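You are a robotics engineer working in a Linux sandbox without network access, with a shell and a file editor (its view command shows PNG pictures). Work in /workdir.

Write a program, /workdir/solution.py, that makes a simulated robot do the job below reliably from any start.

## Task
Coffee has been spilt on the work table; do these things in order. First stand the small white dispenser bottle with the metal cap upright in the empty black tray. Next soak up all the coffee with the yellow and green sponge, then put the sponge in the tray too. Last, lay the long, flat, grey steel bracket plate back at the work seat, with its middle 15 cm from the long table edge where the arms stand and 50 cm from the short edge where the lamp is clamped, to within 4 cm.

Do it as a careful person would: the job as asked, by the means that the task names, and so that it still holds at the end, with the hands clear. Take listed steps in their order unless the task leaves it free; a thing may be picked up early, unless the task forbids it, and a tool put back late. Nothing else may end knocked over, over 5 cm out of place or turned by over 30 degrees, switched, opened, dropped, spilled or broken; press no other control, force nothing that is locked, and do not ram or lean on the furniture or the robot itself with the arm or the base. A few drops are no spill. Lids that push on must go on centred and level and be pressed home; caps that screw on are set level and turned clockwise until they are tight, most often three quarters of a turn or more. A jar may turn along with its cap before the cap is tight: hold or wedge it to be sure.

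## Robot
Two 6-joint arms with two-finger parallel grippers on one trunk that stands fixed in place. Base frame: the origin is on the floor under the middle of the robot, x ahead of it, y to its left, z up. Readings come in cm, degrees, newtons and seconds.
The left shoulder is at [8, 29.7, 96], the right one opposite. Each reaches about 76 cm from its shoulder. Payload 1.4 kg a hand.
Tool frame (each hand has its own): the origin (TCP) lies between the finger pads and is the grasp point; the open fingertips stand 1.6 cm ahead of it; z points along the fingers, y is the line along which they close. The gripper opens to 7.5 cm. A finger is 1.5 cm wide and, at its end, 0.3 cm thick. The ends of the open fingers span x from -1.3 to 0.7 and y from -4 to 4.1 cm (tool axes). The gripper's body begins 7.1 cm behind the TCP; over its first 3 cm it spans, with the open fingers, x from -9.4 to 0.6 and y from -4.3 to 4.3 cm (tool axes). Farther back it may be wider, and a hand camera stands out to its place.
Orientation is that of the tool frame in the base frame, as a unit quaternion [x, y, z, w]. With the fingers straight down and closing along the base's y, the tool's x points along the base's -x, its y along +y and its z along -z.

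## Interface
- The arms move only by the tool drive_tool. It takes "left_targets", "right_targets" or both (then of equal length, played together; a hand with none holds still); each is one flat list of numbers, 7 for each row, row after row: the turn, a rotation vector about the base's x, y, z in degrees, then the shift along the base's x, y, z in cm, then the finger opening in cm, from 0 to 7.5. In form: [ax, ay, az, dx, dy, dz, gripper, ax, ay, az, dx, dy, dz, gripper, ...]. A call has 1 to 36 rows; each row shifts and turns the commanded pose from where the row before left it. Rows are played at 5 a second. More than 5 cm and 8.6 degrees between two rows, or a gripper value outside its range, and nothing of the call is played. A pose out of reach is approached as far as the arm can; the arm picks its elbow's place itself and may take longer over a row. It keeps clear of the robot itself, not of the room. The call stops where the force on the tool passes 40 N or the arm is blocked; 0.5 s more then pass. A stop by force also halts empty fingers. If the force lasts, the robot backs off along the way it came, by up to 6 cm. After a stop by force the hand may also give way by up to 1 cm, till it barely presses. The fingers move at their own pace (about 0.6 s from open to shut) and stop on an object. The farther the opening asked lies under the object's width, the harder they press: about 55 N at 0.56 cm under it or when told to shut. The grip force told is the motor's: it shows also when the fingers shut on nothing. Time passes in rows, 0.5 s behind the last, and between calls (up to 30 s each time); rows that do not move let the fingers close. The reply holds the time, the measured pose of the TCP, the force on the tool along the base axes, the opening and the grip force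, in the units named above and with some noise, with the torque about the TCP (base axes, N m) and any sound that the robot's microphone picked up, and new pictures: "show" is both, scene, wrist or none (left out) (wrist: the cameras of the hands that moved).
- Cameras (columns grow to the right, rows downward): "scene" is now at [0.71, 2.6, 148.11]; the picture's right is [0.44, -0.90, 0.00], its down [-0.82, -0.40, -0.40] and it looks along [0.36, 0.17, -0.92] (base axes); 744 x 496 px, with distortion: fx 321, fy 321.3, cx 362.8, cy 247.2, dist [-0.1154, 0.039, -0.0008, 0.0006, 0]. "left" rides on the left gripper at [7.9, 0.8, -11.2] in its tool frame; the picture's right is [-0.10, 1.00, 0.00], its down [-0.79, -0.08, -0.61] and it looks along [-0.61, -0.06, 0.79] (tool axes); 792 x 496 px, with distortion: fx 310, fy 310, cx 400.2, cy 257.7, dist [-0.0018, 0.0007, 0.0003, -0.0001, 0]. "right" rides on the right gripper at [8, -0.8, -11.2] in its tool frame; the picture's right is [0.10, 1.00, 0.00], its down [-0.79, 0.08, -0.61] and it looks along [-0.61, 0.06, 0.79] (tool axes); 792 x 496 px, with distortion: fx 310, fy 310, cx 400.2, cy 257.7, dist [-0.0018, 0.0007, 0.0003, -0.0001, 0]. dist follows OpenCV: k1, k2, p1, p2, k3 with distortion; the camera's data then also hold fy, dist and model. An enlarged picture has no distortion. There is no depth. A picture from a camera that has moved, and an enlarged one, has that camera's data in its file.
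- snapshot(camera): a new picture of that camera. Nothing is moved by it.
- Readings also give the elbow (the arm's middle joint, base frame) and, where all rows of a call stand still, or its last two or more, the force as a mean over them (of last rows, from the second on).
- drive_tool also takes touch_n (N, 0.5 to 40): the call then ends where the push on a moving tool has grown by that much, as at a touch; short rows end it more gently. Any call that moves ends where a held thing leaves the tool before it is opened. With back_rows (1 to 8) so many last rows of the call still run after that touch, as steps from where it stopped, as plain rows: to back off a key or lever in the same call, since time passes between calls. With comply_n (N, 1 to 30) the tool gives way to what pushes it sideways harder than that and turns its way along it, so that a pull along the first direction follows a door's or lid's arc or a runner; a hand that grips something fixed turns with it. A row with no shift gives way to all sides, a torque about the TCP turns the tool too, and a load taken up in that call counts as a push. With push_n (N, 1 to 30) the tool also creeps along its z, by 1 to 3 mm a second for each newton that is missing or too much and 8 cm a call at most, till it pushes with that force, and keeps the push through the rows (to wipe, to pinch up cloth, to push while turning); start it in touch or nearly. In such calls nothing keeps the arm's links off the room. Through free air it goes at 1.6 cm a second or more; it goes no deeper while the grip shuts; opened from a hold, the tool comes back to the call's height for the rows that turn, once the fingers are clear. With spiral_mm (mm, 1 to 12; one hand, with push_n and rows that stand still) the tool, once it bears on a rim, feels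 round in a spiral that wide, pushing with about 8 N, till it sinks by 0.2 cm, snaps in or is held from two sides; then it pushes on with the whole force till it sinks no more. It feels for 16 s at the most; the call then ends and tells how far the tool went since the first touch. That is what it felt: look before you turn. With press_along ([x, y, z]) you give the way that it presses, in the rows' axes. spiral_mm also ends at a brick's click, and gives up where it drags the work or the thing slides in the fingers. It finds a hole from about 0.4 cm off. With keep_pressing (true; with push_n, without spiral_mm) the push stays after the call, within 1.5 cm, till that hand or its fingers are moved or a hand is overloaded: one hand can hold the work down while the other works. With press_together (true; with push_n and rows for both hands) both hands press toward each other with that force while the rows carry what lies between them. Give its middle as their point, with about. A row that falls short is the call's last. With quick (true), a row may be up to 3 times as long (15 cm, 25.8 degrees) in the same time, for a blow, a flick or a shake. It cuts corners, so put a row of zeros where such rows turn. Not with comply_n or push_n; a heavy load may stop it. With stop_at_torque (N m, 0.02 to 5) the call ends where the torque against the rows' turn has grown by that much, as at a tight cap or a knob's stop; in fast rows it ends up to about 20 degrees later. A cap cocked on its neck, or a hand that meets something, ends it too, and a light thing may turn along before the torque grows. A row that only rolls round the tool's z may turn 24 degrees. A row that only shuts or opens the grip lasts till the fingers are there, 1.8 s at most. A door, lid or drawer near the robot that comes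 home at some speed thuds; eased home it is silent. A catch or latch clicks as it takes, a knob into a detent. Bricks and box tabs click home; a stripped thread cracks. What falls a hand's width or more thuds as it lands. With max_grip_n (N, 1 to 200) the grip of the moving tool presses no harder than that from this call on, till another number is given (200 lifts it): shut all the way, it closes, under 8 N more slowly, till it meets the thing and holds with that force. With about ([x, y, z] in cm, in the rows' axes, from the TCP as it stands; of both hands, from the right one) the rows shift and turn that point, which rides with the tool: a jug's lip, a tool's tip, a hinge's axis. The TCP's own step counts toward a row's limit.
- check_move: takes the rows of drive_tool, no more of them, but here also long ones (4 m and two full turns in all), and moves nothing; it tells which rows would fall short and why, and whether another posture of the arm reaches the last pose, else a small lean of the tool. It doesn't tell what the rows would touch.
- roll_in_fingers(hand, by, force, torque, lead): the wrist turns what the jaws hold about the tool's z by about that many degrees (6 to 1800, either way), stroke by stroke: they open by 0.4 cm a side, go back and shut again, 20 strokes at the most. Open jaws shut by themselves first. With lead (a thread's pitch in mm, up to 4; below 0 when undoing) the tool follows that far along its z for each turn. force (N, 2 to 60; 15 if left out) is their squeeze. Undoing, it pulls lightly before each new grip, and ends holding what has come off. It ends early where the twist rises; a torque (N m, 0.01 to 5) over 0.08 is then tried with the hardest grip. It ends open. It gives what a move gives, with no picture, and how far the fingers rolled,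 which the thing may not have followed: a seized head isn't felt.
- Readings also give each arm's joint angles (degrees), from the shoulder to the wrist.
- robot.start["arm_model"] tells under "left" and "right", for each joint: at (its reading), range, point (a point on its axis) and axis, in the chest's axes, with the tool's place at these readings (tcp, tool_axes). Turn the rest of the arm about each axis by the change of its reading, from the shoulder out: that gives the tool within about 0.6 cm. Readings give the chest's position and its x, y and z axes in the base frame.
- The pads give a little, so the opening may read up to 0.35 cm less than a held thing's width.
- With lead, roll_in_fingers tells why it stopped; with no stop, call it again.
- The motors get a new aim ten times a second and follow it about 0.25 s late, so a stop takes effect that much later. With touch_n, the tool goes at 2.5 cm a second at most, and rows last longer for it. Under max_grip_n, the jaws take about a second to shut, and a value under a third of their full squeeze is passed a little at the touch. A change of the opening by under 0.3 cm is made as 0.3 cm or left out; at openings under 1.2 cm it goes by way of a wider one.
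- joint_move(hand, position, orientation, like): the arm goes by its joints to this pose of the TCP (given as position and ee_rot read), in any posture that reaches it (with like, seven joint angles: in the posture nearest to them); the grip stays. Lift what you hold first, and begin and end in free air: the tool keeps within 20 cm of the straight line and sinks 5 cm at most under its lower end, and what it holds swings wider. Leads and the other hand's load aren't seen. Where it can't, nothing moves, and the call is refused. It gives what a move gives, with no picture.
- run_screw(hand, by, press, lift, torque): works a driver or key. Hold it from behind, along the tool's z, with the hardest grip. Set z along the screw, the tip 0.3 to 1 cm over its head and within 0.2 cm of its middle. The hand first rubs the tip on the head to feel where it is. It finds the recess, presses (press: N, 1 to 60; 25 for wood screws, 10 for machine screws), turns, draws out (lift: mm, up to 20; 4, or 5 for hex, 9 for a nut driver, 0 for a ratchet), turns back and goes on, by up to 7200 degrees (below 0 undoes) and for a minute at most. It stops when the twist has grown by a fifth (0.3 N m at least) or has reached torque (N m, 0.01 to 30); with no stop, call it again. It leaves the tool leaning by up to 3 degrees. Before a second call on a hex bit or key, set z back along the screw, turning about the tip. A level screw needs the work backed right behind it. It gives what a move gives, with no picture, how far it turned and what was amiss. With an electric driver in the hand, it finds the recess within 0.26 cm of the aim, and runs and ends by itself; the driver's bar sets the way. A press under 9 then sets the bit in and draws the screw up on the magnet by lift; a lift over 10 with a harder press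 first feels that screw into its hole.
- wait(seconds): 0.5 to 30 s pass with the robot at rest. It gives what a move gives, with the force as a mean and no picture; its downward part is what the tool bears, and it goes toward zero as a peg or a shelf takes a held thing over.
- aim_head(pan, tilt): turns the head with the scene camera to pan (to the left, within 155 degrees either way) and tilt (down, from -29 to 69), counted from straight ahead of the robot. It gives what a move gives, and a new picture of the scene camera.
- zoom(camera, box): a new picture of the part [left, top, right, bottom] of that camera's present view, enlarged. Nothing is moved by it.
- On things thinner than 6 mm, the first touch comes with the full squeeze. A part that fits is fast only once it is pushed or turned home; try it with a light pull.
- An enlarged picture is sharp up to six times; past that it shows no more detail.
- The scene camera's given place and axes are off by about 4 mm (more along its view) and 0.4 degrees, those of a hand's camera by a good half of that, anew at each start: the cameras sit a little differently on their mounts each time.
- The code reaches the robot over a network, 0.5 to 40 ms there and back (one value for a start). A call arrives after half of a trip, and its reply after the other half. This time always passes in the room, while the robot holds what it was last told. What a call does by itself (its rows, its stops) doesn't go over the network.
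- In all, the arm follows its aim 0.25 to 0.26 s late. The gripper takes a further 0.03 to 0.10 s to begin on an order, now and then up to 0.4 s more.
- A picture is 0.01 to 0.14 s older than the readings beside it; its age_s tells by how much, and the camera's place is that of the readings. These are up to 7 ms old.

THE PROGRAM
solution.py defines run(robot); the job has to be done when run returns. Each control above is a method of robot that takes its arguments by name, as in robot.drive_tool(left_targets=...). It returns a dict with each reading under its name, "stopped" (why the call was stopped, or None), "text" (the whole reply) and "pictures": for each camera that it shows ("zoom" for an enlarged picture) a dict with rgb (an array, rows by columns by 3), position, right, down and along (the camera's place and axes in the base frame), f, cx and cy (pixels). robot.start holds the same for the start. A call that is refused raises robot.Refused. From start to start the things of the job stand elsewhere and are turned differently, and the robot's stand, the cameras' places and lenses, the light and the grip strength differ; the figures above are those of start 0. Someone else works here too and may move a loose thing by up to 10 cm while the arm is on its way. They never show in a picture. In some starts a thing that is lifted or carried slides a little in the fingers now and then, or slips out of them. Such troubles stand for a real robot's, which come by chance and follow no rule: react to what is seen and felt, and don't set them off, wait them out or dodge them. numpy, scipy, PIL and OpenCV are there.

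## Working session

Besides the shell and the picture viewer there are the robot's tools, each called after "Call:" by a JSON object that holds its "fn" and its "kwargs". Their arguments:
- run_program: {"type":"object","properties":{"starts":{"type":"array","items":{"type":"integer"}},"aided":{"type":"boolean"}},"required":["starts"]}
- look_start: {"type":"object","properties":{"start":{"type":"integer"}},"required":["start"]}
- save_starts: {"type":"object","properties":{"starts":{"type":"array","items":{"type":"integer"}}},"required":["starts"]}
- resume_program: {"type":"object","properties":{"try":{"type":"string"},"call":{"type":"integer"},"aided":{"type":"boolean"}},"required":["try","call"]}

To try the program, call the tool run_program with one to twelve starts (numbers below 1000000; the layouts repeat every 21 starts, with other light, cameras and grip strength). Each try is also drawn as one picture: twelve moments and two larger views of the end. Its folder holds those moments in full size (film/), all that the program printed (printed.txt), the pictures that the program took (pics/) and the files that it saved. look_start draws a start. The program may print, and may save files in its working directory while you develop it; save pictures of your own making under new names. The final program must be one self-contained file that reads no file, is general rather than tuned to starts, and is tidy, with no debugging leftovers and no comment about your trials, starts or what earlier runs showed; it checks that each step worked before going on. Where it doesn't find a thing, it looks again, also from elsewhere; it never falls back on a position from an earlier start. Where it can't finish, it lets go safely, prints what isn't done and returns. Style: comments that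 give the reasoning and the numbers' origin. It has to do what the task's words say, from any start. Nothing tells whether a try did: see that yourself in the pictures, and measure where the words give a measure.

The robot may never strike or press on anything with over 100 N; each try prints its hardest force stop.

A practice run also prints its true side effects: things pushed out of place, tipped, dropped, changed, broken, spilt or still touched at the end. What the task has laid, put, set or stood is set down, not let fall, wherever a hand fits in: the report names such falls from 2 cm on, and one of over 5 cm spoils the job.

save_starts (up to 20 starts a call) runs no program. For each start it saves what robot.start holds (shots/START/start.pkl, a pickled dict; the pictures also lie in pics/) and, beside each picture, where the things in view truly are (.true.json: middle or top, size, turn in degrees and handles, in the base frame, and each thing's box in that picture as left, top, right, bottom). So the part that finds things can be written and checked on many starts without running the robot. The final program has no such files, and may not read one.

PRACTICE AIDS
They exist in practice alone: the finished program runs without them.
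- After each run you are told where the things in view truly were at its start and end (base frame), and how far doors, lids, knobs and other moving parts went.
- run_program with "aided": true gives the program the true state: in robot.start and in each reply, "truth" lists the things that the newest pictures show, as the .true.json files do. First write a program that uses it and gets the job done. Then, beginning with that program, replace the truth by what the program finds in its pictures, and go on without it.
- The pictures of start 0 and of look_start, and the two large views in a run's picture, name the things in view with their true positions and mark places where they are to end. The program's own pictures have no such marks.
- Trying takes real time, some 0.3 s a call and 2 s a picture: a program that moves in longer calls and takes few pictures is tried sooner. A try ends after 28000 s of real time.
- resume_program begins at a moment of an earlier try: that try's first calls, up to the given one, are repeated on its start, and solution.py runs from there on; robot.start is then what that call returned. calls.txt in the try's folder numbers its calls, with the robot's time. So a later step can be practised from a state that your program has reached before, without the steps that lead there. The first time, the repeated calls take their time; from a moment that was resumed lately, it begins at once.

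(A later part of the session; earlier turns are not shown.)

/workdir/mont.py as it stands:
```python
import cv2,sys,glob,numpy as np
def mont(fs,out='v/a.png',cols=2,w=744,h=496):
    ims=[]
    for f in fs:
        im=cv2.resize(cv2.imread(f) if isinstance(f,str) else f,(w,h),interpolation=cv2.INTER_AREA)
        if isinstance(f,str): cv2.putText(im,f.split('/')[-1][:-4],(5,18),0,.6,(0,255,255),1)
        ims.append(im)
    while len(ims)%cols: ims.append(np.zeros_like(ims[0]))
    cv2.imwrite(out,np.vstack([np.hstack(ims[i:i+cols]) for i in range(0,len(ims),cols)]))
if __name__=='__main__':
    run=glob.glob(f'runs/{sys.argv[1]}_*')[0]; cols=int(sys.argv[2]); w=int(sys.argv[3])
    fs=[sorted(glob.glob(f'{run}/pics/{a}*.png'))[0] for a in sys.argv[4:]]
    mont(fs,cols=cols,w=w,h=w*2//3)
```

```bash
cd /workdir && cat src/p3_arm.py src/p4_plan.py
```

```text
# ---------------------------------------------------------------------------------------- arms

# The arms' build, from the robot's arm model. Each turns about an upright axis through its base.
BASES = {"left": np.array([6.0, 30.0, 96.0]), "right": np.array([6.0, -30.0, 96.0])}
UPPER_ARM, FOREARM, FOREARM_BEND, WRIST_LINK = 26.4, 25.22, 13.75, 7.4
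WRIST = np.array([-4.4, 0.0, -16.63])          # where the last two axes meet, in the tool frame
# Ranges of shoulder, elbow and the wrist's pitch, yaw and roll; the elbow is kept well bent.
JOINT_RANGES = np.array([[-88, 118], [25, 175], [-88, 88], [-88, 88], [-118, 118]])
OPEN, FINGERTIP = 7.5, 1.6
STAND = (standing(-3.5, 0, 0, 72), (40, 90, 10))          # the robot's own plate, 7 over the table


def pointing(yaw=0.0, tilt=0.0):
    """The turn of a hand whose fingers point down, tilted up toward the heading yaw."""
    return turn(z=yaw) @ turn(y=180 - tilt)


def outstretched(hand, heading, reach, tilt=0.0, z=95.0):
    """A pose well above the table, straight out from the arm's base."""
    return standing(*BASES[hand][:2], heading, z) @ shift(reach) @ pointing(0, tilt)


# Where the hands wait, out of the scene camera's way.
PARKED = {"right": outstretched("right", -50, 21), "left": outstretched("left", 47, 42, 10)}


def posture(hand, poses):
    """For each pose: the degrees left to the nearest joint limit, and the elbow's and wrist's places."""
    ahead, up = poses[:, :3, 2], np.array([0.0, 0.0, 1.0])
    wrist = poses[:, :3, 3] + poses[:, :3, :3] @ WRIST
    out = (wrist - BASES[hand]) * [1, 1, 0]
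    out /= np.linalg.norm(out, axis=1, keepdims=True)
    side = np.cross(up, out)

    def leaning(angle):
        return np.sin(angle)[:, None] * out + np.cos(angle)[:, None] * up

    pitch = np.arctan2((ahead * out).sum(1), ahead[:, 2])
    shoulder, knuckle = BASES[hand] + 2 * out, wrist - WRIST_LINK * leaning(pitch)
    far, high = ((knuckle - shoulder) * out).sum(1), (knuckle - shoulder)[:, 2]
    bend = np.arccos(np.clip((far ** 2 + high ** 2 - UPPER_ARM ** 2 - FOREARM ** 2)
                             / (2 * UPPER_ARM * FOREARM), -1, 1))
    lean = np.arctan2(far, high) - np.arctan2(FOREARM * np.sin(bend), UPPER_ARM + FOREARM * np.cos(bend))
    unrolled, rolled = np.cross(side, leaning(pitch)), poses[:, :3, 0]
    roll = np.arctan2((np.cross(unrolled, rolled) * ahead).sum(1), (unrolled * rolled).sum(1))
    angles = np.degrees(np.c_[lean, bend, pitch - lean - bend, np.arcsin((ahead * side).sum(1)), roll])
    angles = (angles + [0, FOREARM_BEND, -FOREARM_BEND, 0, 0] + 180) % 360 - 180
    slack = np.minimum(angles - JOINT_RANGES[:, 0], JOINT_RANGES[:, 1] - angles).min(1)
    return slack, shoulder + UPPER_ARM * leaning(lean), knuckle


def arm_balls(hand, poses, opening):
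    """Balls that cover the arm at each pose: their middles and radii. The first eight are the fingers."""
    finger = np.array([[-0.3, 0.0, 0.7, 0.9], [-0.8, 0.2, -1.5, 1.4], [-0.8, 0.7, -4.8, 1.9],
                       [-3.8, 0.3, -5.2, 2.0]]) + [0, opening / 2, 0, 0]
    balls = np.vstack([finger, finger * [1, -1, 1, 1],
                       grid([-2, -7], [-2.2, 2.2], [-9], [3]),                    # gripper's body
                       [[-4.4, 0, -13, 4], [-4.4, 0, -17.5, 4.5]],               # wrist
                       [[8.5, 0, -12, 3], [3.5, 0, -12.5, 2.5]]])                # camera and its boom
    middles = balls[:, :3] @ poses[:, :3, :3].transpose(0, 2, 1) + poses[:, None, :3, 3]
    _, elbow, knuckle = posture(hand, poses)
    links = [np.linspace(BASES[hand], elbow, 4, False, axis=1), np.linspace(elbow, knuckle, 6, axis=1)]
    return np.concatenate([middles, *links], 1), np.r_[balls[:, 3], np.full(10, 5.0)]


def behind_arm(pic, hand, pose):
    """The pixels that the arm hides at this pose, with 1 cm to spare."""
    middles, radii = arm_balls(hand, pose[None], OPEN)
    around = np.radians(np.arange(0, 360, 30))
    ring = np.outer(np.cos(around), pic["right"]) + np.outer(np.sin(around), pic["down"])
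    return covered(pic, [middle + (radius + 1) * ring for middle, radius in zip(middles[0], radii)])


def gaps_to(boxes, points):
    """Each point's distance to the nearest box, negative inside it. A box is a pose and a size."""
    gaps = np.full(points.shape[:-1], np.inf)
    for pose, size in boxes:
        out = abs(apply(inverse(pose @ shift(z=size[2] / 2)), points)) - np.divide(size, 2)
        gaps = np.minimum(gaps, np.linalg.norm(np.maximum(out, 0), axis=-1) + np.minimum(out.max(-1), 0))
    return gaps


def room(hand, poses, opening, boxes, load=None):
    """The room in cm that the arm has at each pose; 3 degrees to a joint's limit count as 1 cm.

    The load is points in the tool frame. It and the fingers may touch the table.
    """
    poses = np.asarray(poses)
    middles, radii = arm_balls(hand, poses, opening)
    limits = [posture(hand, poses)[0] / 3, (gaps_to([STAND, *boxes], middles) - radii).min(1),
              (middles[:, 8:, 2] - radii[8:]).min(1) - TABLE]
    if load is not None:
        points = load @ poses[:, :3, :3].transpose(0, 2, 1) + poses[:, None, :3, 3]
        limits.append(gaps_to([STAND, *boxes], points).min(1))
    return np.min(limits, axis=0)


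def length(a, b):
    """How far pose b is from pose a; 2.5 degrees count as 1 cm."""
    step = difference(a, b)
    return max(np.linalg.norm(step[:3]) / 2.5, np.linalg.norm(step[3:]))


def line(a, b, count):
    """So many poses on the straight way from a to b."""
    steps = np.outer(np.linspace(0, 1, count), difference(a, b))
    poses = np.tile(a, (count, 1, 1))
    poses[:, :3, :3] = Rotation.from_rotvec(steps[:, :3], degrees=True).as_matrix() @ a[:3, :3]
    poses[:, :3, 3] += steps[:, 3:]
    return poses


def route(start, goal, vias, room_at):
    """A short way from start to goal over two of the vias at most, or None."""
    # Keep 3 cm of room, or less where the way begins or ends in a tighter place.
    at_start, at_goal = room_at([start, goal])

    def free(a, b, wanted):
        poses = line(a, b, int(length(a, b) / 1.5) + 2)
        need = np.min([np.full(len(poses), wanted),
                       *(has - 0.3 + 0.1 * np.linalg.norm(poses[:, :3, 3] - end[:3, 3], axis=1)
                         for has, end in ((at_start, start), (at_goal, goal)))], axis=0)
        return (room_at(poses) >= need).all()

    for wanted in (3.0, 1.5, 0.7):
        if free(start, goal, wanted):
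            return [goal]
        usable = [via for via, has in zip(vias, room_at(vias)) if has >= wanted]
        outward = [(length(start, via), via) for via in usable if free(start, via, wanted)]
        inward = [(length(via, goal), via) for via in usable if free(via, goal, wanted)]
        ways = sorted(((first + length(a, b) + last, a, b) for (first, a), (last, b)
                       in itertools.product(outward, inward)), key=lambda way: way[0])
        for _, a, b in ways[:300]:
            if free(a, b, wanted):
                return [a, b, goal]
    return None


class Arm:
    """One arm. pose is where it reads to be, goal where it should be."""

    def __init__(self, robot, hand):
        self.robot, self.hand, self.opening = robot, hand, OPEN
        self.read(robot.start)
        self.goal, self.first_pose = self.pose, self.pose

    def read(self, reply):
        self.pose = shift(*reply[self.hand + "_position"])
        self.pose[:3, :3] = Rotation.from_quat(reply[self.hand + "_ee_rot"]).as_matrix()
        self.width, self.squeeze = reply[self.hand + "_width"], reply[self.hand + "_gripper_force"]

    def camera(self):
        """The data of the hand's camera where it now is."""
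        pic, moved = dict(self.robot.start["pictures"][self.hand]), self.pose @ inverse(self.first_pose)
        pic.update({axis: moved[:3, :3] @ pic[axis] for axis in ("right", "down", "along")})
        return {**pic, "position": apply(moved, pic["position"])}

    def play(self, steps, **options):
        rows = [[*map(float, step), self.opening] for step in steps]
        for first in range(0, len(rows), 36):
            targets = {self.hand + "_targets": sum(rows[first:first + 36], [])}
            reply = self.robot.drive_tool(**targets, **options)
            self.read(reply)
            if reply["stopped"]:
                self.goal = self.pose          # a stop leaves the command where the tool is
                raise Upset(reply["stopped"])

    def move(self, *path, pace=1.5):
        """Goes straight from pose to pose, by pace cm a row at most."""
        steps = []
        for pose in path:
            count = int(length(self.goal, pose) / pace) + 1
            steps += [difference(self.goal, pose) / count] * count
            self.goal = pose
        self.play(steps)
        if length(self.pose, self.goal) > 4:          # sag and friction make up 2.5 at most
            self.goal = self.pose
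            raise Upset("the %s hand did not get to its goal" % self.hand)

    def glide(self, *path):
        """Like move(), but holds the height: on the way the soft joints would let it sink by 1.5 cm."""
        for end in path:
            for pose in line(self.goal, end, int(length(self.goal, end) / 3.5) + 2)[1:]:
                self.goal = shift(z=0.7 * (self.pose[2, 3] - self.goal[2, 3])) @ self.goal
                self.move(pose, pace=1.2)

    def settle(self, within=0.2):
        """Pushes the command on until sag and friction let the tool arrive."""
        for _ in range(6):
            if length(self.pose, self.goal) < within:
                break
            self.play([difference(self.pose, self.goal) / 2] * 2)

    def lower(self, most):
        """Goes down by small steps until the hand no longer follows; says whether that came."""
        for _ in range(int(most / 0.4)):
            height = self.pose[2, 3]
            self.move(shift(z=-0.4) @ self.goal)
            if height - self.pose[2, 3] < 0.15:
                return True
        return False

    def fingers(self, opening, force=200):
        self.opening = opening
        for _ in range(2):
            try:
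                return self.play([np.zeros(6)] * 3, max_grip_n=force)
            except Upset:          # a soft thing that gives way can pass for one that has left
                pass


# ------------------------------------------------------------------------------------ planning

LIFT = 4.2          # things are carried this high: 2 cm over the tray's rim, with little way to fall
HOVER = 9.0         # a grip begins and ends this far back along the fingers

# For each thing: the opening before the grip, the opening asked in the grip, and its force.
# The sponge is held by a fixed squeeze of 2.5 cm (about 9 N); shut on, it would pop out.
HOLD = {"bottle": (OPEN, 0.0, 35), "sponge": (OPEN, 4.0, 200), "bracket": (6.2, 0.0, 50)}


def grips(name):
    """The tool's poses in the thing's frame that grip it, each with a cost. Tilt is for reach."""
    for tilt in range(0, 51, 5 if name == "bottle" else 10):
        tip = apply(pointing(0, tilt), [0.7, 0, FINGERTIP])          # the fingers' lowest corner
        if name == "bottle":          # by the body's flat sides, above its centre of mass
            for yaw, skew in itertools.product((0, 90, 180, 270), (0, -10, 10)):
                yield shift(z=5) @ pointing(yaw + skew, tilt), abs(tilt - 15) / 30 + abs(skew) / 12
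        else:          # across the width; the tips just over the table, or on it for the thin plate
            place = shift(z=0.7 - tip[2]) if name == "sponge" else shift(-tip[0], 0, -tip[2])
            for yaw in (0, 180):
                yield turn(z=yaw) @ place @ pointing(0, tilt), tilt / 25


def worth(gap):
    """The merit of so much room. The first centimetre counts most, as that is what the arms are off by."""
    return 2 * np.log(np.clip(gap, 0.01, 3.5))


class Table:
    """What is known of the table and the things on it, and the plans that follow from it."""

    def __init__(self):
        self.near = self.right = None          # x of the edge by the arms, y of the edge by the lamp
        self.things = {}                       # the last seen pose of each thing
        self.spill = None                      # the points of the table that the coffee covered

    @property
    def seat(self):
        return standing(self.near + SEAT[0], self.right + SEAT[1], 0)

    def in_place(self, name):
        if name == "bracket":          # of the 4 cm allowed, 1.5 are left for the camera's error
            return apart(self.things[name], self.seat) < 2.5
        points = apply(inverse(self.things["tray"]) @ self.things[name], skin(SIZES[name]))
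        return (abs(points[:, :2]) < np.divide(TRAY[:2], 2)).all()

    def obstacles(self, but=None):
        boxes = [(pose, SIZES[name]) for name, pose in self.things.items() if name not in (but, "tray")]
        if "lamp" in self.things:
            boxes.append((self.things["lamp"], (2 * POLE_RADIUS, 2 * POLE_RADIUS, 60)))
        if "tray" in self.things:
            tray, (long, wide, high) = self.things["tray"], TRAY
            for side in (-0.5, 0.5):
                boxes += [(tray @ shift(x=side * (long - TRAY_WALL)), (TRAY_WALL, wide, high)),
                          (tray @ shift(y=side * (wide - TRAY_WALL)), (long, TRAY_WALL, high))]
        return boxes

    def room(self, hand, poses, name=None, grip=None, give=0.0):
        """The arm's room at these poses, with the thing in this grip, whose sides may give by so much.

        An empty hand keeps 3 cm over the table, where small tools lie about.
        """
        if name:
            load = apply(inverse(grip), skin(np.subtract(SIZES[name], [2 * give, 2 * give, 0])))
            return room(hand, poses, SIZES[name][1], self.obstacles(name), load)
        return room(hand, poses, OPEN, [*self.obstacles(), (standing(60, 40, 0), (100, 200, 3.0))])

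    def ease(self, hand, name, poses):
        """How well the open hand can come to these grips and leave them; minus infinity if it cannot."""
        ways = [poses, shift(z=LIFT) @ poses, poses @ shift(z=-HOVER / 2), poses @ shift(z=-HOVER)]
        slack = np.min([posture(hand, way)[0] for way in ways], axis=0)
        reached, has = slack > 2, np.zeros(len(poses))
        if reached.any():
            has[reached] = np.min([room(hand, way[reached], HOLD[name][0], self.obstacles(name))
                                   for way in ways], axis=0)
        return np.where(has > 0.4, worth(has) + np.minimum(slack, 30) / 30, -np.inf)

    def way(self, hand, start, goal, name=None, grip=None):
        """The poses of a free way, or None. A load rises only where there is no other way."""
        if name:
            choices = [[stepped(pose, [0, 0, yaw, x, y, z]) for pose in line(start, goal, 4)
                        for x, y, yaw in grid([-8, -4, 0, 5], [-6, 0, 6], [-40, 0, 40])] for z in (0, 4)]
        else:
            choices = [[shift(*by) @ pose for pose in line(start, goal, 5)
                        for by in grid([-14, -7, 0, 7], [-7, 0, 7], [0, 7])]
                       + [outstretched(hand, heading, 21) for heading in range(-60, 61, 15)]]
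        ways = (route(start, goal, vias, lambda poses: self.room(hand, poses, name, grip)) for vias in choices)
        return next(filter(None, ways), None)

    def places(self, name, poses, merits):
        """Of these places, those where the thing fits, with its room there added to their merit."""
        points = np.array([apply(pose, skin(SIZES[name])) for pose in poses])
        gaps = gaps_to([STAND, *self.obstacles(name)], points).min(1)
        return [(pose, merit + worth(gap)) for pose, merit, gap in zip(poses, merits, gaps) if gap > 0.7]

    def sponge_places(self):
        floor = self.things["tray"] @ shift(z=TRAY_FLOOR)
        spots = grid(np.arange(-6, 6.1, 1), [-2.5, 0, 2.5], range(0, 360, 15))
        return self.places("sponge", [floor @ standing(*spot, 0) for spot in spots], np.zeros(len(spots)))

    def bottle_places(self):
        """The places at the tray's ends, each the better the more easily the sponge can go beside it."""
        places = []
        for x, y in grid([-6, 6], [-2.5, 0, 2.5]):
            spot = self.things["tray"] @ shift(x, y, TRAY_FLOOR)
            later = copy.copy(self)
            later.things = {**self.things, "bottle": spot}
            poses, merits = map(np.array, zip(*later.sponge_places()))
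            outlook = max((merits + later.ease(hand, "sponge", poses @ grip)).max() - cost
                          for hand in BASES for grip, cost in list(grips("sponge"))[::2])
            poses = [spot @ turn(z=yaw) for yaw in range(0, 360, 15)]
            places += self.places("bottle", poses, [max(outlook, -40)] * len(poses))
        return places

    def bracket_places(self):
        spots = grid([-1.2, 0, 1.2], [-1.2, 0, 1.2], range(0, 360, 10))
        return self.places("bracket", [self.seat @ standing(*spot, 0) for spot in spots],
                           -np.hypot(spots[:, 0], spots[:, 1]))

    def stops(self, name, aim):
        """Free places on the bare strip along the near edge; the nearer to the aim, the better."""
        poses = [standing(self.near + x, self.right + y, yaw)
                 for x, y, yaw in grid([12, 18, 24], range(20, 69, 6), range(0, 360, 30))]
        if name == "bottle":          # it is moved while the coffee is still there
            poses = [pose for pose in poses if np.linalg.norm(self.spill - pose[:3, 3], axis=1).min() > 7]
        return self.places(name, poses, [-20 - apart(pose, aim) / 10 for pose in poses])

    def destinations(self, name):
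        """The places where the thing is to go. Far less wanted: stops on the way, to change the grip."""
        aim = self.seat if name == "bracket" else self.things["tray"]
        return getattr(self, name + "_places")() + self.stops(name, aim)

    def ranked(self, hand, name, start, grip, places):
        """The best few of the places that the hand reaches from start with this grip, with their merits."""
        poses, merits = map(np.array, zip(*places))
        merits = merits + self.ease(hand, name, poses @ grip)
        # The farther the thing has to be turned, the harder it is to find a way for it.
        merits -= Rotation.from_matrix((poses @ grip)[:, :3, :3] @ start[:3, :3].T).magnitude() / 2
        return [(merits[k], poses[k]) for k in np.argsort(-merits)[:4] if merits[k] > -np.inf]

    def takes(self, name):
        """The hands and grips that can take the thing and bring it to its place, the best first."""
        thing, places, plans = self.things[name], self.destinations(name), []
        options, costs = map(np.array, zip(*grips(name)))
        for hand in BASES:
            merits = 1.5 * self.ease(hand, name, thing @ options) - costs
            plans += [(merits[k] + more, hand, options[k], place)
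                      for k in np.argsort(-merits)[:20] if merits[k] > -np.inf
                      for more, place in self.ranked(hand, name, thing @ options[k], options[k], places)[:1]]
        for _, hand, grip, place in sorted(plans, key=lambda plan: -plan[0])[:12]:
            if (self.way(hand, PARKED[hand], thing @ grip @ shift(z=-HOVER))
                    and self.way(hand, shift(z=LIFT) @ thing @ grip, shift(z=LIFT) @ place @ grip, name, grip)):
                yield hand, grip

    def lanes_at(self, hand, grip, spots, give, yaw):
        """The tool's way that sweeps the sponge, so turned, over the spots; and the share that it covers."""
        frame = standing(*spots.mean(0)[:2], yaw)
        across, along, _ = apply(inverse(frame), spots).T
        # The sponge goes broadside on and 2.2 cm past the rim; lanes overlap by 4 cm at least.
        half = max(np.ptp(across) / 2 - SPONGE[0] / 2 + 2.2, 0)
        middles = across.min() + np.ptp(across) / 2 + np.linspace(-half, half, int(np.ceil(half / 2.75)) + 1)
        way, swept = [], np.zeros(len(spots), bool)
        for number, middle in enumerate(middles):
            ends = along[abs(across - middle) < SPONGE[0] / 2]
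            for stop in np.linspace(ends.min() - 1, ends.max() + 1, 9)[::(-1) ** number] if len(ends) else ():
                # Where the tray or the bracket is near, the lane swerves round it.
                sides = middle + np.array(sorted(np.arange(-3, 3.1, 0.5), key=abs))
                poses = [frame @ shift(side, stop) @ grip for side in sides]
                free = self.room(hand, poses, "sponge", grip, give) > 1
                if free.any():
                    way.append(poses[free.argmax()])
                    swept |= ((abs(across - sides[free.argmax()]) < SPONGE[0] / 2 - 1)
                              & (abs(along - stop) < SPONGE[1] / 2 - 1))
        return way, swept.mean()

    def lanes(self, hand, grip, spots, give=0.0):
        """The best of these ways, and its share: one that covers all, is short and leaves room."""
        best = (-np.inf, None, 0.0)
        for yaw in range(0, 360, 15):
            way, share = self.lanes_at(hand, grip, spots, give, yaw)
            links = np.array([pose for a, b in zip(way, way[1:]) for pose in line(a, b, 4)])
            rooms = self.room(hand, links, "sponge", grip, give) if len(links) else np.zeros(1)
            if rooms.min() > 0.3:
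                slack = min(posture(hand, links)[0].min(), 60)
                merit = 100 * share + worth(rooms).mean() + slack / 30 - len(way) / 9
                best = max(best, (merit, way, share), key=lambda plan: plan[0])
        return best[1:]

    def wiping_takes(self):
        """The takes of the sponge, first those with which it gets at all of the coffee."""
        for least in (0.98, 0.92, 0.5):
            yield from (take for take in self.takes("sponge") if self.lanes(*take, self.spill)[1] > least)
```

```bash
cd /workdir && cat src/p5_task.py
```

```text
# ------------------------------------------------------------------------------------- the job

PRESS = 0.9         # the sponge is sent this far into the table; the soft arm makes about 5 N of it
TRIES = 8           # for each step


def level(pose):
    """The pose of a thing that stands on the table, without the tilt and height that it seems to have."""
    return standing(*pose[:2, 3], yaw_of(pose))


class Job:
    def __init__(self, robot):
        self.robot, self.table = robot, Table()
        self.arms = {hand: Arm(robot, hand) for hand in BASES}
        self.head = self.scene = None          # the head's angles, and the scene camera's data there
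        self.area = None                       # the part of the table that is searched
        # The arm that holds something, what it holds, and the tool's pose in that thing's frame.
        self.arm = self.held = self.grip = None
        self.skew = None                       # how that thing seemed tilted and raised when it stood level

    # ----------------------------------------------------------------------------- moving about

    def travel(self, arm, goal):
        laden = arm is self.arm
        way = self.table.way(arm.hand, arm.goal, goal, *((self.held, self.grip) if laden else ()))
        if way is None:
            raise Upset("the %s hand has no free way" % arm.hand)
        if laden:
            arm.glide(*way)
        else:
            arm.move(*way, pace=3.0)

    def park(self):
        for hand, pose in PARKED.items():
            if length(self.arms[hand].goal, pose) > 0.1:
                self.travel(self.arms[hand], pose)

    # ---------------------------------------------------------------------------------- looking

    def turn_head(self, pan=8, tilt=58):
        """The scene camera's view; by default all of the work area lies in it."""
        if self.head != (pan, tilt):
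            self.head, self.scene = (pan, tilt), self.robot.aim_head(pan=pan, tilt=tilt)["pictures"]["scene"]
        return View(self.robot, "scene", self.scene, self.area)

    def table_edge(self, heads, area, axis):
        for head in heads:
            ends, fall = straight_edge(TopView(self.turn_head(*head).pic, area, 0.25), axis, -1)
            LOG("edge", axis, ends.round(1).tolist(), round(fall, 2))
            if fall > 0.2:
                return ends[:, axis].mean()
        raise Failed("an edge of the table is not to be seen")

    def measure_table(self):
        """Finds the two edges that the work seat is measured from."""
        right, left = self.arms["right"], self.arms["left"]
        # The lamp's place is not known yet. Drawn in along itself first, the arm swings inside it.
        x, y, _ = right.pose[:3, 3] - BASES["right"]
        right.move(outstretched("right", np.degrees(np.arctan2(y, x)), 21), pace=3)
        # The stand may hide the near edge. It shows to the stand's left once the upper arm leans forward.
        left.move(shift(z=95 - left.goal[2, 3]) @ left.goal, outstretched("left", 0, 52, 25), pace=3)
        self.table.near = self.table_edge([(70, 60), (50, 62), (85, 55)], (5, 32, 54, 92), 0)
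        self.park()
        self.table.right = self.table_edge([(8, 58), (-15, 58), (-30, 50)], (26, 90, -50, -12), 1)
        self.area = (self.table.near - 2, 78, self.table.right, 52)          # as far as the arms reach
        LOG("seat", self.table.seat[:2, 3].round(1))

    def viewpoints(self):
        """The scene camera in three directions, then each hand's camera from over the table."""
        for head in ((8, 58), (-12, 52), (25, 52)):
            yield self.turn_head(*head)
        for hand, heading in (("left", -15), ("right", 35)):
            arm = self.arms[hand]
            self.travel(arm, outstretched(hand, heading, 42, 45, 112))
            yield View(self.robot, hand, arm.camera(), self.area)
            self.park()

    def survey(self, names=("tray", "bottle", "sponge", "bracket")):
        """Finds these things anew."""
        self.park()
        missing = list(names)
        for view in self.viewpoints():
            for name in missing[:]:
                found = next((found for found in getattr(view, name)() if found is not None), None)
                if found is None:
                    continue
                missing.remove(name)
                if name == "puddle":
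                    self.table.spill = found
                else:
                    self.table.things[name] = level(found)
                    LOG("found", name, found[:3, 3].round(1), round(yaw_of(found)))
            if not missing:
                return self.park()
        raise Failed("not to be found: " + ", ".join(missing))

    def sight(self, arm, name, guess, reach, turns=(-4, 0, 4)):
        """The thing's pose as the hand's camera sees it, in the frame of the readings, or None."""
        view = View(self.robot, arm.hand, arm.camera(), None)
        pic = view.close_up(name, guess, reach + 0.5)
        pose = view.confirm(name, pic, guess, turns, reach, behind_gripper(pic, arm.pose, arm.width))
        LOG("  sight", pose is not None and difference(guess, pose).round(1))
        return pose if pose is not None and length(pose, guess) < reach + 2 else None

    def tray_stayed(self):
        """Looks past the laden arm whether the tray is still where it was; notes where it is."""
        view, before = self.turn_head(), self.table.things["tray"]
        pic = view.close_up("tray", before, 11)
        hidden = behind_arm(pic, self.arm.hand, self.arm.pose)
        for turns, reach in (((0,), 1), (range(-30, 31, 3), 11)):
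            pose = view.confirm("tray", pic, before, turns, reach, hidden)
            if pose is not None:
                LOG("  tray", difference(before, pose).round(1))
                if length(pose, before) < 1:
                    return True
                self.table.things["tray"] = level(pose)
                return False
        raise Upset("the tray is no longer to be seen")

    # ---------------------------------------------------------------------------------- handling

    def take(self, name, takes):
        """Grips the thing in the first of these ways and lifts it.

        The hand's camera checks its place at each step of the way in.
        """
        hand, grip = next(takes, (None, None))
        if hand is None:
            raise Failed("no hand has room to take the " + name)
        arm, pose, (wide, narrow, force) = self.arms[hand], self.table.things[name], HOLD[name]
        arm.opening = wide
        LOG("take", name, arm.hand, round(np.degrees(np.arccos(-grip[2, 2]))))
        self.travel(arm, pose @ grip @ shift(z=-HOVER))
        for back in (6.0, 3.0, 1.0 if name == "bracket" else 0.0, None):
            pose = self.sight(arm, name, pose, 2.5 if back == 6.0 else 1.0)
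            if pose is None:
                raise Upset("the %s is no longer where it was" % name)
            if back is not None:
                arm.move(pose @ grip @ shift(z=-back), pace=1.0)
                arm.settle()
        if name == "bracket":          # both fingertips have to bear on the table
            arm.move(pose @ grip, pace=0.5)
            arm.lower(1.6)
            arm.move(shift(z=-0.4) @ arm.goal)
        LOG("  at", difference(arm.pose, pose @ grip).round(2))
        arm.fingers(narrow, force)
        self.arm, self.held, self.skew = arm, name, inverse(level(pose)) @ pose
        self.grip = inverse(level(pose)) @ arm.pose
        self.check_hold()
        arm.move(shift(z=LIFT) @ arm.pose, pace=0.7)
        arm.settle(0.5)
        self.check_hold()

    def holds(self):
        """Whether the fingers have the thing as they should."""
        if self.held == "sponge":
            return self.arm.squeeze > 3
        return abs(self.arm.width - SIZES[self.held][1]) < 0.7

    def check_hold(self):
        LOG("  hold", self.arm.width, self.arm.squeeze)
        if not self.holds():
            raise Upset("the %s is not in the fingers" % self.held)

    def note_slide(self):
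        """Sees how a rigid thing now sits in the fingers, since it may have slid."""
        if self.held != "sponge":
            arm = self.arm
            pose = self.sight(arm, self.held, arm.pose @ inverse(self.grip) @ self.skew, 2.5, (0,))
            if pose is not None:
                self.grip = self.skew @ inverse(pose) @ arm.pose

    def carry(self, places):
        """Carries what is held to the best of these places, and holds it over that."""
        arm, name = self.arm, self.held
        self.note_slide()
        for _, place in self.table.ranked(arm.hand, name, arm.goal, self.grip, places):
            if self.table.way(arm.hand, arm.goal, shift(z=LIFT) @ place @ self.grip, name, self.grip):
                LOG("carry", name, place[:3, 3].round(1), round(yaw_of(place)))
                self.travel(arm, shift(z=LIFT) @ place @ self.grip)
                self.check_hold()
                return place
        raise Upset("there is no way to a place for the " + name)

    def set_down(self, place):
        arm = self.arm
        self.note_slide()
        arm.move(shift(z=2) @ place @ self.grip, pace=0.7)
        arm.settle(0.3)
        self.table.things[self.held] = place
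        arm.move(place @ self.grip, pace=0.7)
        self.let_go()

    def put(self):
        """Takes what is held to where it belongs."""
        for _ in range(3):
            place = self.carry(self.table.destinations(self.held))
            if self.held == "bracket" or self.tray_stayed():
                return self.set_down(place)
        raise Upset("the tray does not stay in its place")

    def let_go(self):
        """Lowers the hand until what it may hold is borne, opens it and backs away."""
        arm, name = self.arm, self.held
        if arm.squeeze > 3 and arm.width > 1:
            touched = arm.lower(LIFT + 3)
            LOG("  lowered", touched, round(arm.pose[2, 3] - self.grip[2, 3], 2))
        arm.fingers(HOLD[name][0])
        self.arm = self.held = self.grip = None
        arm.move(arm.pose @ shift(z=-HOVER), pace=1.0)

    def recover(self):
        """After an upset: sets down what is still held at a free place, and takes the hands clear."""
        if self.held:
            self.arm.fingers(*HOLD[self.held][1:])          # lets the fingers come to rest
            if self.holds():
                self.set_down(self.carry(self.table.stops(self.held, self.arm.pose)))
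            else:
                self.let_go()
        for arm in self.arms.values():
            for _ in range(3):
                if self.table.room(arm.hand, [arm.pose])[0] < 1:
                    arm.move(arm.pose @ shift(z=-3), pace=1.0)

    # ----------------------------------------------------------------------------------- wiping

    def sweep(self, give):
        """Wipes over the spill, there and back, and lifts the sponge again."""
        arm = self.arm
        way, share = self.table.lanes(arm.hand, self.grip, self.table.spill, give)
        if way is None:
            raise Upset("there is no room to wipe")
        LOG("lanes", len(way), round(share, 3), round(yaw_of(way[0] @ inverse(self.grip))))
        self.travel(arm, shift(z=LIFT) @ way[0])
        arm.move(shift(z=1.5) @ way[0], pace=0.7)
        arm.settle(0.3)
        arm.move(shift(z=-PRESS) @ way[0], pace=0.7)
        for leg in (way, way[::-1]):
            arm.move(*(shift(z=-PRESS) @ pose for pose in leg), pace=0.8)
            LOG("  swept", difference(leg[-1], arm.pose).round(1))
            self.check_hold()
        arm.move(shift(z=LIFT) @ way[0], pace=0.7)
        arm.settle(0.5)

    def inspect(self):
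        """Holds the sponge aside and returns the colours of the table where the coffee was."""
        view, spill = self.turn_head(), self.table.spill
        cols, rows = np.int32(project(view.pic, spill)).T
        self.carry([(pose, merit) for pose, merit in self.table.stops("sponge", self.table.seat)
                    if not behind_arm(view.pic, self.arm.hand, shift(z=LIFT) @ pose @ self.grip)[rows, cols].any()
                    and np.linalg.norm(spill - pose[:3, 3], axis=1).min() > 8])
        low, high = spill.min(0) - 4, spill.max(0) + 4
        top = TopView(view.enlarged(spill + [[[-4, -4, 0]], [[4, 4, 0]]]), (low[0], high[0], low[1], high[1]), 0.25)
        return top.at(spill)

    # ------------------------------------------------------------------------------------ steps

    def bring(self, name):
        """One go at bringing a thing to its place; says whether it already is there."""
        if self.held != name:
            self.survey()
            if self.table.in_place(name):
                return True
            self.take(name, self.table.takes(name))
        self.put()
        return False

    def wipe(self):
        """One go at soaking up the coffee; says whether it is gone."""
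        self.survey()
        self.take("sponge", self.table.wiping_takes())
        give, before = 0.0, None
        for _ in range(6):
            self.sweep(give)
            colour = self.inspect()
            tint = colour[:, 0] - colour[:, 2]
            LOG("brown", coffee_brown(colour).sum(), np.percentile(tint, [50, 90, 99, 100]).round(2), before is not None and np.percentile(before - tint, [1, 50, 99, 100]).round(2))
            # The table has old stains of its own. The coffee is gone when nothing is dark brown
            # and one more wipe takes off no more than the grain of the picture.
            if before is not None and not coffee_brown(colour).any() and np.percentile(before - tint, 99.5) < 0.06:
                return True
            before = tint
            if coffee_brown(colour).any():          # go closer to whatever the lanes swerved round
                give = min(give + 0.7, 2.1)
        raise Upset("some coffee is left")

    def repeat(self, step, *arguments):
        """Does a step until it finds itself done."""
        for _ in range(TRIES):
            try:
                if step(*arguments):
                    return
            except Upset as upset:
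                print("Beginning the step again:", upset)
                LOG("UPSET", upset)
                self.recover()
        raise Failed("too many tries")


def run(robot):
    job = Job(robot)
    job.measure_table()
    job.survey(("lamp", "puddle"))
    job.repeat(job.bring, "bottle")
    job.repeat(job.wipe)
    job.repeat(job.bring, "sponge")
    job.repeat(job.bring, "bracket")
```

```bash
cd /workdir && ls runs/011_start3 runs/011_start3/film | head -40; cat runs/011_start3/printed.txt; grep -n "" runs/011_start3/log.txt | sed -n '95,175p' | cut -c1-170; tail -30 runs/011_start3/calls.txt | cut -c1-220
```

```text
runs/011_start3:
calls.txt
film
film.png
log.txt
pics
printed.txt
solution.py

runs/011_start3/film:
00_0s.png
01_15s.png
02_28s.png
03_45s.png
04_69s.png
05_81s.png
06_101s.png
07_113s.png
08_135s.png
09_161s.png
10_181s.png
11_215s.png
Beginning the step again: the left hand did not get to its goal
Beginning the step again: stopped in row 16 (left hand): the held thing left the tool; the commanded pose is now the measured one
Beginning the step again: the left hand did not get to its goal
Traceback (most recent call last):
  File "solution.py", line 1194, in repeat
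    if step(*arguments):
       ~~~~^^^^^^^^^^^^
  File "solution.py", line 1177, in wipe
    self.sweep(give)
    ~~~~~~~~~~^^^^^^
  File "solution.py", line 1142, in sweep
    arm.move(*(shift(z=-PRESS) @ pose for pose in leg), pace=0.8)
    ~~~~~~~~^^^^^^^^^^^^^^^^^^^^^^^^^^^^^^^^^^^^^^^^^^^^^^^^^^^^^
  File "solution.py", line 675, in move
    raise Upset("the %s hand did not get to its goal" % self.hand)
<run_path>.Upset: the left hand did not get to its goal

During handling of the above exception, another exception occurred:

Traceback (most recent call last):
  File "solution.py", line 1208, in run
    job.repeat(job.wipe)
    ~~~~~~~~~~^^^^^^^^^^
  File "solution.py", line 1199, in repeat
    self.recover()
    ~~~~~~~~~~~~^^
  File "solution.py", line 1120, in recover
    self.set_down(self.carry(self.table.stops(self.held, self.arm.pose)))
                  ~~~~~~~~~~^^^^^^^^^^^^^^^^^^^^^^^^^^^^^^^^^^^^^^^^^^^^
  File "solution.py", line 1083, in carry
    self.travel(arm, shift(z=LIFT) @ place @ self.grip)
    ~~~~~~~~~~~^^^^^^^^^^^^^^^^^^^^^^^^^^^^^^^^^^^^^^^^
  File "solution.py", line 932, in travel
    arm.glide(*way)
    ~~~~~~~~~^^^^^^
  File "solution.py", line 682, in glide
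    self.move(pose, pace=1.2)
    ~~~~~~~~~^^^^^^^^^^^^^^^^
  File "solution.py", line 675, in move
    raise Upset("the %s hand did not get to its goal" % self.hand)
<run_path>.Upset: the left hand did not get to its goal
95:  fit sponge left 0.89
96:  sight [-0.2 -0.  -0.1  0.2  0.   0.1]
97:  at [-0.3  -0.17 -0.15  0.05 -0.02  0.12]
98:    . l 3 [44.1 28.2 77.2] [0. 0. 0. 0. 0. 0.] 3.94 [-0.8, -0.3, 0.3]
99:    . l 3 [44.2 28.2 77.2] [ 0.  0.  0.  0.  0. -0.] 3.94 [-0.3, 0.4, 0.5]
100:  hold 3.94 8.1
101:    . l 6 [43.7 28.2 80.6] [ 0.1  1.   0.  -0.4 -0.  -0.7] 3.94 [4.4, 0.2, -2.5]
102:    . l 2 [44.2 28.3 81.5] [-0.1 -0.   0.1  0.1  0.   0.1] 3.94 [4.2, -0.8, -2.5]
103:  hold 3.94 7.7
104:lanes 18 1.0 0
105:    . l 3 [41.9 26.2 81.7] [-0.1 -0.3  0.6  0.3  0.   0.4] 3.94 [5.8, 0.2, -1.2]
106:    . l 3 [39.4 24.3 81.4] [-0.1 -0.2  0.6  0.3  0.2  0. ] 3.94 [2.4, 1.4, -2.9]
107:    . l 3 [37.  22.2 81.5] [-0.2 -0.6  0.1  0.4  0.   0.1] 3.94 [3.9, 0.1, -2.0]
108:    . l 3 [34.3 20.2 81.4] [-0.1 -0.3  0.2  0.3  0.1  0. ] 3.94 [2.8, 0.0, -1.7]
109:    . l 3 [31.8 18.1 81.3] [-0.3 -0.6  0.1  0.3  0.1 -0.1] 3.94 [-0.4, 1.0, -0.7]
110:    . l 3 [29.2 16.  81.5] [-0.3 -0.5 -0.1  0.3 -0.   0.1] 3.94 [3.4, -1.0, -1.3]
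111:    . l 3 [26.8 14.  81.4] [-0.4 -0.4  0.   0.4 -0.   0. ] 3.94 [2.2, -1.2, -1.5]
112:    . l 3 [24.2 12.  81.4] [-0.4 -0.4  0.1  0.4  0.   0.1] 3.94 [-1.4, 0.2, -1.3]
113:    . l 4 [24.5 11.8 79. ] [-0.9 -1.   0.2  0.7 -0.2  0.4] 3.94 [-0.7, -0.4, 2.2]
114:    . l 2 [23.9 12.1 78.7] [-0.2 -0.2 -0.1  0.1  0.1  0. ] 3.94 [1.2, 0.0, 1.0]
115:    . l 4 [23.7 12.1 77. ] [ 0.1  0.  -0.1 -0.1  0.1  0.7] 3.94 [-0.4, 1.1, 4.8]
116:    . l 56 [23.4 18.9 76.9] [ 7.2 -0.2 -0.6 -5.8  6.9  0.7] 3.88 [0.2, 9.8, 10.1]
117:UPSET the left hand did not get to its goal
118:    . l 3 [23.4 18.9 76.9] [0. 0. 0. 0. 0. 0.] 3.88 [-0.1, 9.2, 9.0]
119:carry sponge [26.6 20.8 75. ] 0
120:    . l 3 [24.9 17.2 78.5] [-6.2  0.8  0.7 -0.2 -2.7 -0.7] 3.94 [-3.3, 1.6, -1.3]
121:    . l 3 [26.5 18.  81.2] [-6.3  1.2  0.9 -0.2 -2.7 -0.1] 3.94 [-0.9, -1.5, -2.5]
122:  hold 3.94 7.7
123:    . l 4 [27.1 17.8 79.8] [-6.8  0.2  0.8  0.3 -3.   0.6] 3.94 [0.6, -0.3, 1.4]
124:    . l 2 [26.9 20.6 79. ] [-0.5 -0.2 -0.3  0.1 -0.2 -0.2] 3.94 [-3.9, 1.0, 1.9]
125:    . l 3 [26.7 20.6 77.2] [-0.4  0.1 -0.2 -0.1 -0.1  0. ] 3.94 [-0.4, -1.0, 4.6]
126:    . l 1 [26.7 20.6 76.9] [-0.4  0.3 -0.2 -0.1 -0.1  0.1] 3.94 [-1.1, 0.7, 5.4]
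127:    . l 1 [26.7 20.6 76.7] [-0.4  0.4 -0.2 -0.1 -0.1  0.3] 3.94 [-1.8, 0.6, 9.0]
128:    . l 1 [26.7 20.6 76.7] [-0.4  0.4 -0.2 -0.1 -0.1  0.7] 3.94 [-0.6, 0.7, 8.4]
129:  lowered True 74.53
130:    . l 3 [26.7 21.2 76.7] [ 0.5  0.3 -0.3 -0.1  0.4  0.8] 7.45 [-1.6, 3.0, 10.6]
131:    . l 10 [25.5 21.2 85.8] [ 0.1  0.7 -0.2 -0.2  0.2  0.1] 7.45 [-4.1, 3.2, -0.9]
132:    . l 14 [34.5 60.3 95.3] [-0.3  0.1 -0.7 -0.1 -0.4  0.3] 7.45 [-4.2, -6.6, -2.0]
133:  fit tray scene 0.79
134:found tray [50.1  2.2 74.2] 90
135:  fit bottle scene 0.86
136:found bottle [50.3 -3.8 75.1] -6
137:  fit sponge scene 0.96
138:found sponge [26.2 18.9 74.6] -1
139:found bracket [29.6 -7.1 74.6] 153
140:take sponge left 0
141:    . l 15 [26.  19.3 86.5] [ 0.4  0.8 -0.5 -0.2  0.5  0.2] 7.45 [-1.9, 3.6, -0.5]
142:  fit sponge left 0.96
143:  sight [-1.3  3.5  1.  -0.6 -0.1 -0.3]
144:    . l 4 [26.3 19.1 83.6] [-0.1 -0.3 -0.1  0.2  0.1  0.6] 7.45 [-0.4, -1.7, 1.4]
145:    . l 2 [26.1 19.1 82.8] [-0.1 -0.1 -0.2 -0.   0.1 -0.2] 7.45 [0.9, 0.5, 2.2]
146:  fit sponge left 0.96
147:  sight [-0.1  0.8  0.1  0.2  0.1  0.2]
148:    . l 3 [26.2 19.  79.9] [-0.  -0.1 -0.2  0.  -0.  -0.3] 7.45 [1.2, -0.6, 1.2]
149:    . l 2 [25.8 19.1 79.9] [ 0.1  0.7 -0.1 -0.3  0.  -0.2] 7.45 [-2.7, -0.4, 0.9]
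150:    . l 2 [25.9 19.1 80. ] [ 0.1  0.6 -0.  -0.2  0.  -0.2] 7.45 [-2.4, 0.2, -0.9]
151:    . l 2 [26.2 19.1 80.1] [-0.1  0.   0.1  0.   0.  -0.1] 7.45 [0.3, -0.1, -0.5]
152:  fit sponge left 0.96
153:  sight [0.1 0.2 0.2 0.2 0.1 0.1]
154:    . l 3 [26.6 18.9 77.7] [-0.7 -1.1  0.   0.5 -0.2  0.4] 7.45 [0.3, -0.7, 1.1]
155:    . l 2 [26.2 19.1 77.3] [-0.  -0.1 -0.   0.1  0.   0.1] 7.45 [-0.2, 1.5, 2.5]
156:  fit sponge left 0.73
157:  sight [-0.6  4.7 -0.2 -0.2  0.  -0.1]
158:  at [-0.56  4.87 -0.22 -0.06  0.02 -0.17]
159:    . l 3 [26.2 19.2 77.3] [-0.  -0.1  0.1  0.   0.1  0.1] 4.05 [-0.5, 0.1, 2.7]
160:  hold 4.05 8.8
161:    . l 7 [25.7 19.2 80.9] [ 0.6  1.1  0.2 -0.4  0.1 -0.6] 4.05 [0.6, -0.2, -1.9]
162:    . l 2 [26.3 19.1 81.7] [-0.2 -0.3  0.   0.2 -0.   0.2] 4.05 [2.8, -1.2, -2.0]
163:  hold 4.05 8.3
164:lanes 18 1.0 0
165:    . l 3 [25.4 17.3 81.7] [-0.  -0.3 -0.3 -0.   0.5  0.2] 4.05 [-1.4, 2.2, -0.7]
166:    . l 3 [24.8 14.8 81.6] [-0.  -0.8 -0.5  0.1  0.4  0.1] 4.05 [-3.1, 4.1, 0.9]
167:    . l 3 [24.1 12.5 81.5] [-0.  -0.9 -0.6  0.   0.4 -0. ] 4.05 [-3.1, 3.0, 0.1]
168:    . l 4 [24.6 12.1 79.1] [-0.3 -1.4 -0.2  0.5  0.   0.2] 4.05 [1.3, 0.6, 0.7]
169:    . l 2 [24.  12.2 78.7] [-0.1  0.   0.  -0.   0.1 -0.1] 4.05 [-0.3, 1.3, 1.8]
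170:    . l 4 [24.  12.1 77.2] [ 0.   0.3  0.  -0.   0.   0.8] 4.08 [-0.8, 1.3, 8.8]
171:    . l 56 [25.2 17.5 77.3] [0. 0. 0. 0. 0. 0.] 4.05 [-0.5, -1.6, 0.7]
172:UPSET stopped in row 16 (left hand): the held thing left the tool; the commanded pose is now the measured one
173:    . l 3 [25.2 17.5 77.2] [ 0.1  0.1 -0.1  0.   0.  -0. ] 4.05 [0.6, -1.2, 0.8]
174:carry sponge [26.6 14.8 75. ] 0
175:    . l 3 [25.7 17.2 79.1] [ 2.1  0.4 -0.6 -0.4  1.  -0.3] 4.05 [-2.5, 2.9, -0.9]
137 171.5 s zoom
138 172.4 s zoom
139 173.0 s zoom
140 173.6 s zoom
141 179.6 s drive_tool
142 179.6 s zoom
143 181.2 s drive_tool
144 182.1 s drive_tool
145 183.1 s drive_tool
146 184.0 s drive_tool
147 184.0 s zoom
148 185.3 s drive_tool
149 186.3 s drive_tool
150 186.3 s zoom
151 187.6 s drive_tool
152 187.6 s zoom
153 188.9 s drive_tool
154 190.1 s drive_tool
155 192.0 s drive_tool
156 192.9 s drive_tool
157 195.4 s drive_tool
158 196.3 s drive_tool
159 197.7 s drive_tool
160 198.6 s drive_tool
161 199.9 s drive_tool
162 207.6 s drive_tool
163 212.2 s drive_tool
164 213.3 s drive_tool
165 214.3 s drive_tool
166 215.4 s drive_tool
```

```bash
cd /workdir && grep -n "" runs/011_start3/log.txt | sed -n '176,260p' | grep -v "fit\|sight" | cut -c1-150 | tail -22; awk 'NR>1{d=$2-p; if (d>4) print $0, d} {p=$2}' runs/011_start3/calls.txt | head -20; head -3 runs/011_start3/calls.txt; cat x2.py
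```

```text
207:    . l 3 [27.5 13.8 80.8] [-0.5 -1.1 -0.1  0.5 -0.3  0.7] 7.48 [-0.9, -0.5, 1.7]
208:    . l 2 [27.  14.2 80.1] [ 0.1  0.1  0.1  0.1  0.1 -0. ] 7.48 [-2.0, -0.6, 1.1]
211:    . l 3 [26.9 14.2 77.1] [ 0.1  0.1 -0.  -0.   0.1 -0.1] 7.48 [-1.3, 0.4, 2.3]
214:  at [-0.05  1.33 -0.1   0.19 -0.12  0.16]
215:    . l 3 [26.8 14.2 77.1] [0. 0. 0. 0. 0. 0.] 3.98 [0.7, -0.6, 1.9]
216:    . l 3 [26.8 14.2 77.1] [ 0.1 -0.  -0.  -0.  -0.   0. ] 3.98 [-0.2, -0.6, 1.2]
217:  hold 3.98 9.4
218:    . l 7 [26.5 14.4 80.8] [ 0.5  0.7 -0.1 -0.3  0.2 -0.5] 3.94 [-1.2, -0.6, -2.6]
219:    . l 2 [26.8 14.2 81.3] [ 0.1  0.1 -0.1 -0.  -0.  -0. ] 3.94 [2.8, -1.2, -3.1]
220:  hold 3.94 9.4
221:lanes 18 1.0 0
222:    . l 2 [25.8 13.2 81.6] [-0.  -0.5 -0.2  0.5 -0.   0.3] 3.94 [3.2, -1.6, -2.0]
223:    . l 2 [24.  12.2 81.5] [-0.1 -0.6 -0.   0.3  0.1  0.2] 3.94 [2.7, -1.0, -1.3]
224:    . l 4 [24.3 12.  79.2] [-0.6 -1.4  0.1  0.6 -0.2  0.6] 3.94 [0.1, 0.2, 0.5]
225:    . l 2 [23.7 12.2 78.5] [ 0.   0.  -0.   0.   0.1 -0.1] 3.94 [-0.9, 1.9, 0.8]
226:    . l 4 [23.7 12.1 77. ] [ 0.   0.2 -0.   0.  -0.   0.7] 3.98 [0.5, 0.9, 9.3]
227:    . l 56 [27.1 15.9 77.2] [ 8.6  4.1 -1.5 -2.   3.8  1. ] 3.91 [-2.2, 9.3, 10.5]
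228:UPSET the left hand did not get to its goal
229:    . l 3 [27.1 15.9 77.2] [ 0.  0.  0.  0. -0.  0.] 3.91 [-0.9, 9.8, 9.8]
230:carry sponge [26.6 14.8 75. ] 0
231:    . l 2 [28.6 12.2 77.8] [-7.2 -2.9  1.2  1.8 -3.2 -1.5] 3.94 [3.9, -1.7, -2.0]
232:    . l 3 [28.5 11.3 80.8] [-7.7 -3.4  1.1  1.9 -3.6 -0.5] 3.94 [3.1, -1.8, -2.6]
12 21.6 s drive_tool 4.4
46 60.6 s drive_tool 4.8
55 69.0 s drive_tool 4.8
82 101.1 s drive_tool 4.9
100 127.5 s drive_tool 5.1
141 179.6 s drive_tool 6
162 207.6 s drive_tool 7.7
163 212.2 s drive_tool 4.6
1 1.8 s drive_tool
2 5.0 s drive_tool
3 7.0 s aim_head
def run(robot):
    import pickle
    out=[]
    A=Arm(robot,"left")
    def chk(P):
        r=robot.check_move(left_targets=[*map(float,difference(A.pose,P)),4.0]); return r
    A.move(standing(34,25,0,84)@pointing(0,0),pace=3)
    for p in ((23.4,18.9,0,0),(23.4,21,0,0),(23.4,24,0,0),(22,30,0,0),(19,10,0,0)):
        r=chk(shift(p[0],p[1],76.5)@pointing(p[2],p[3])); LOG(p,{k:v for k,v in r.items() if k!='text'} if p[1]==21 else '',r['text'][:400])
    for yaw,tilt in ((0,0),(-45,0),(-90,0),(45,0),(90,0),(0,20),(0,40),(-60,30),(60,30)):
        for y in (5,18,24,30,38):
            for z in (76.5,81):
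                lo,hi=12,36; why=''
                for _ in range(5):
                    x=(lo+hi)/2; r=chk(shift(x,y,z)@pointing(yaw,tilt))
                    if 'short' in r['text'] and 'no row' not in r['text'].lower(): lo=x; why=r['text']
                    else: hi=x
                out.append((yaw,tilt,y,z,lo,hi,why))
    pickle.dump(out,open('self.pkl','wb'))
```

View /workdir/runs/011_start3/film/11_215s.png

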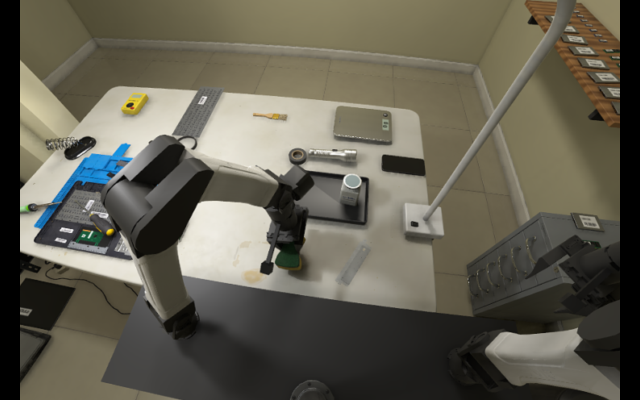

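```bash
cd /workdir
cat geo.py | head -40; ls shots/3 shots/3/pics; python3 - <<'E'
import cv2,numpy as np
from mont import mont
ims=[]
for s,h in ((0,'left'),(3,'right'),(18,'left'),(4,'left')):
    import glob
    f=glob.glob(f'shots/{s}/pics/*{h}.png')[0]; ims.append(cv2.imread(f))
mont(ims,cols=2,w=660,h=413)
E
```

```text
import numpy as np, cv2, json, pickle
def load(path):
    p=json.load(open(path[:-4]+'.json')); p={k:(np.array(v,float) if isinstance(v,list) else v) for k,v in p.items()}
    p['rgb']=cv2.imread(path)[:,:,::-1].copy(); return p
def ray(p,u,v):
    K=np.array([[p['f'],0,p['cx']],[0,p.get('fy',p['f']),p['cy']],[0,0,1.]])
    x,y=cv2.undistortPointsIter(np.array([[[u,v]]],float),K,np.array(p.get('dist',np.zeros(5)),float),None,None,(3,50,1e-9))[0,0]
    return x*p['right']+y*p['down']+p['along']
def hit(p,u,v,val,ax=2):
    d=ray(p,u,v); return p['position']+d*(val-p['position'][ax])/d[ax]
def tri(obs):
    A=np.zeros((3,3));b=np.zeros(3)
    for p,u,v in obs:
        d=ray(p,u,v); d/=np.linalg.norm(d); M=np.eye(3)-np.outer(d,d); A+=M;b+=M@p['position']
    return np.linalg.solve(A,b)
def truth(s):
    T={}
    for c in ['scene','left','right']:
        for t in json.load(open(f'shots/{s}/pics/000_{c}.true.json'))['things']: T[t['name']]=t
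    return T
shots/3:
pics
start.pkl

shots/3/pics:
000_left.json
000_left.png
000_left.true.json
000_right.json
000_right.png
000_right.true.json
000_scene.json
000_scene.png
000_scene.true.json
```

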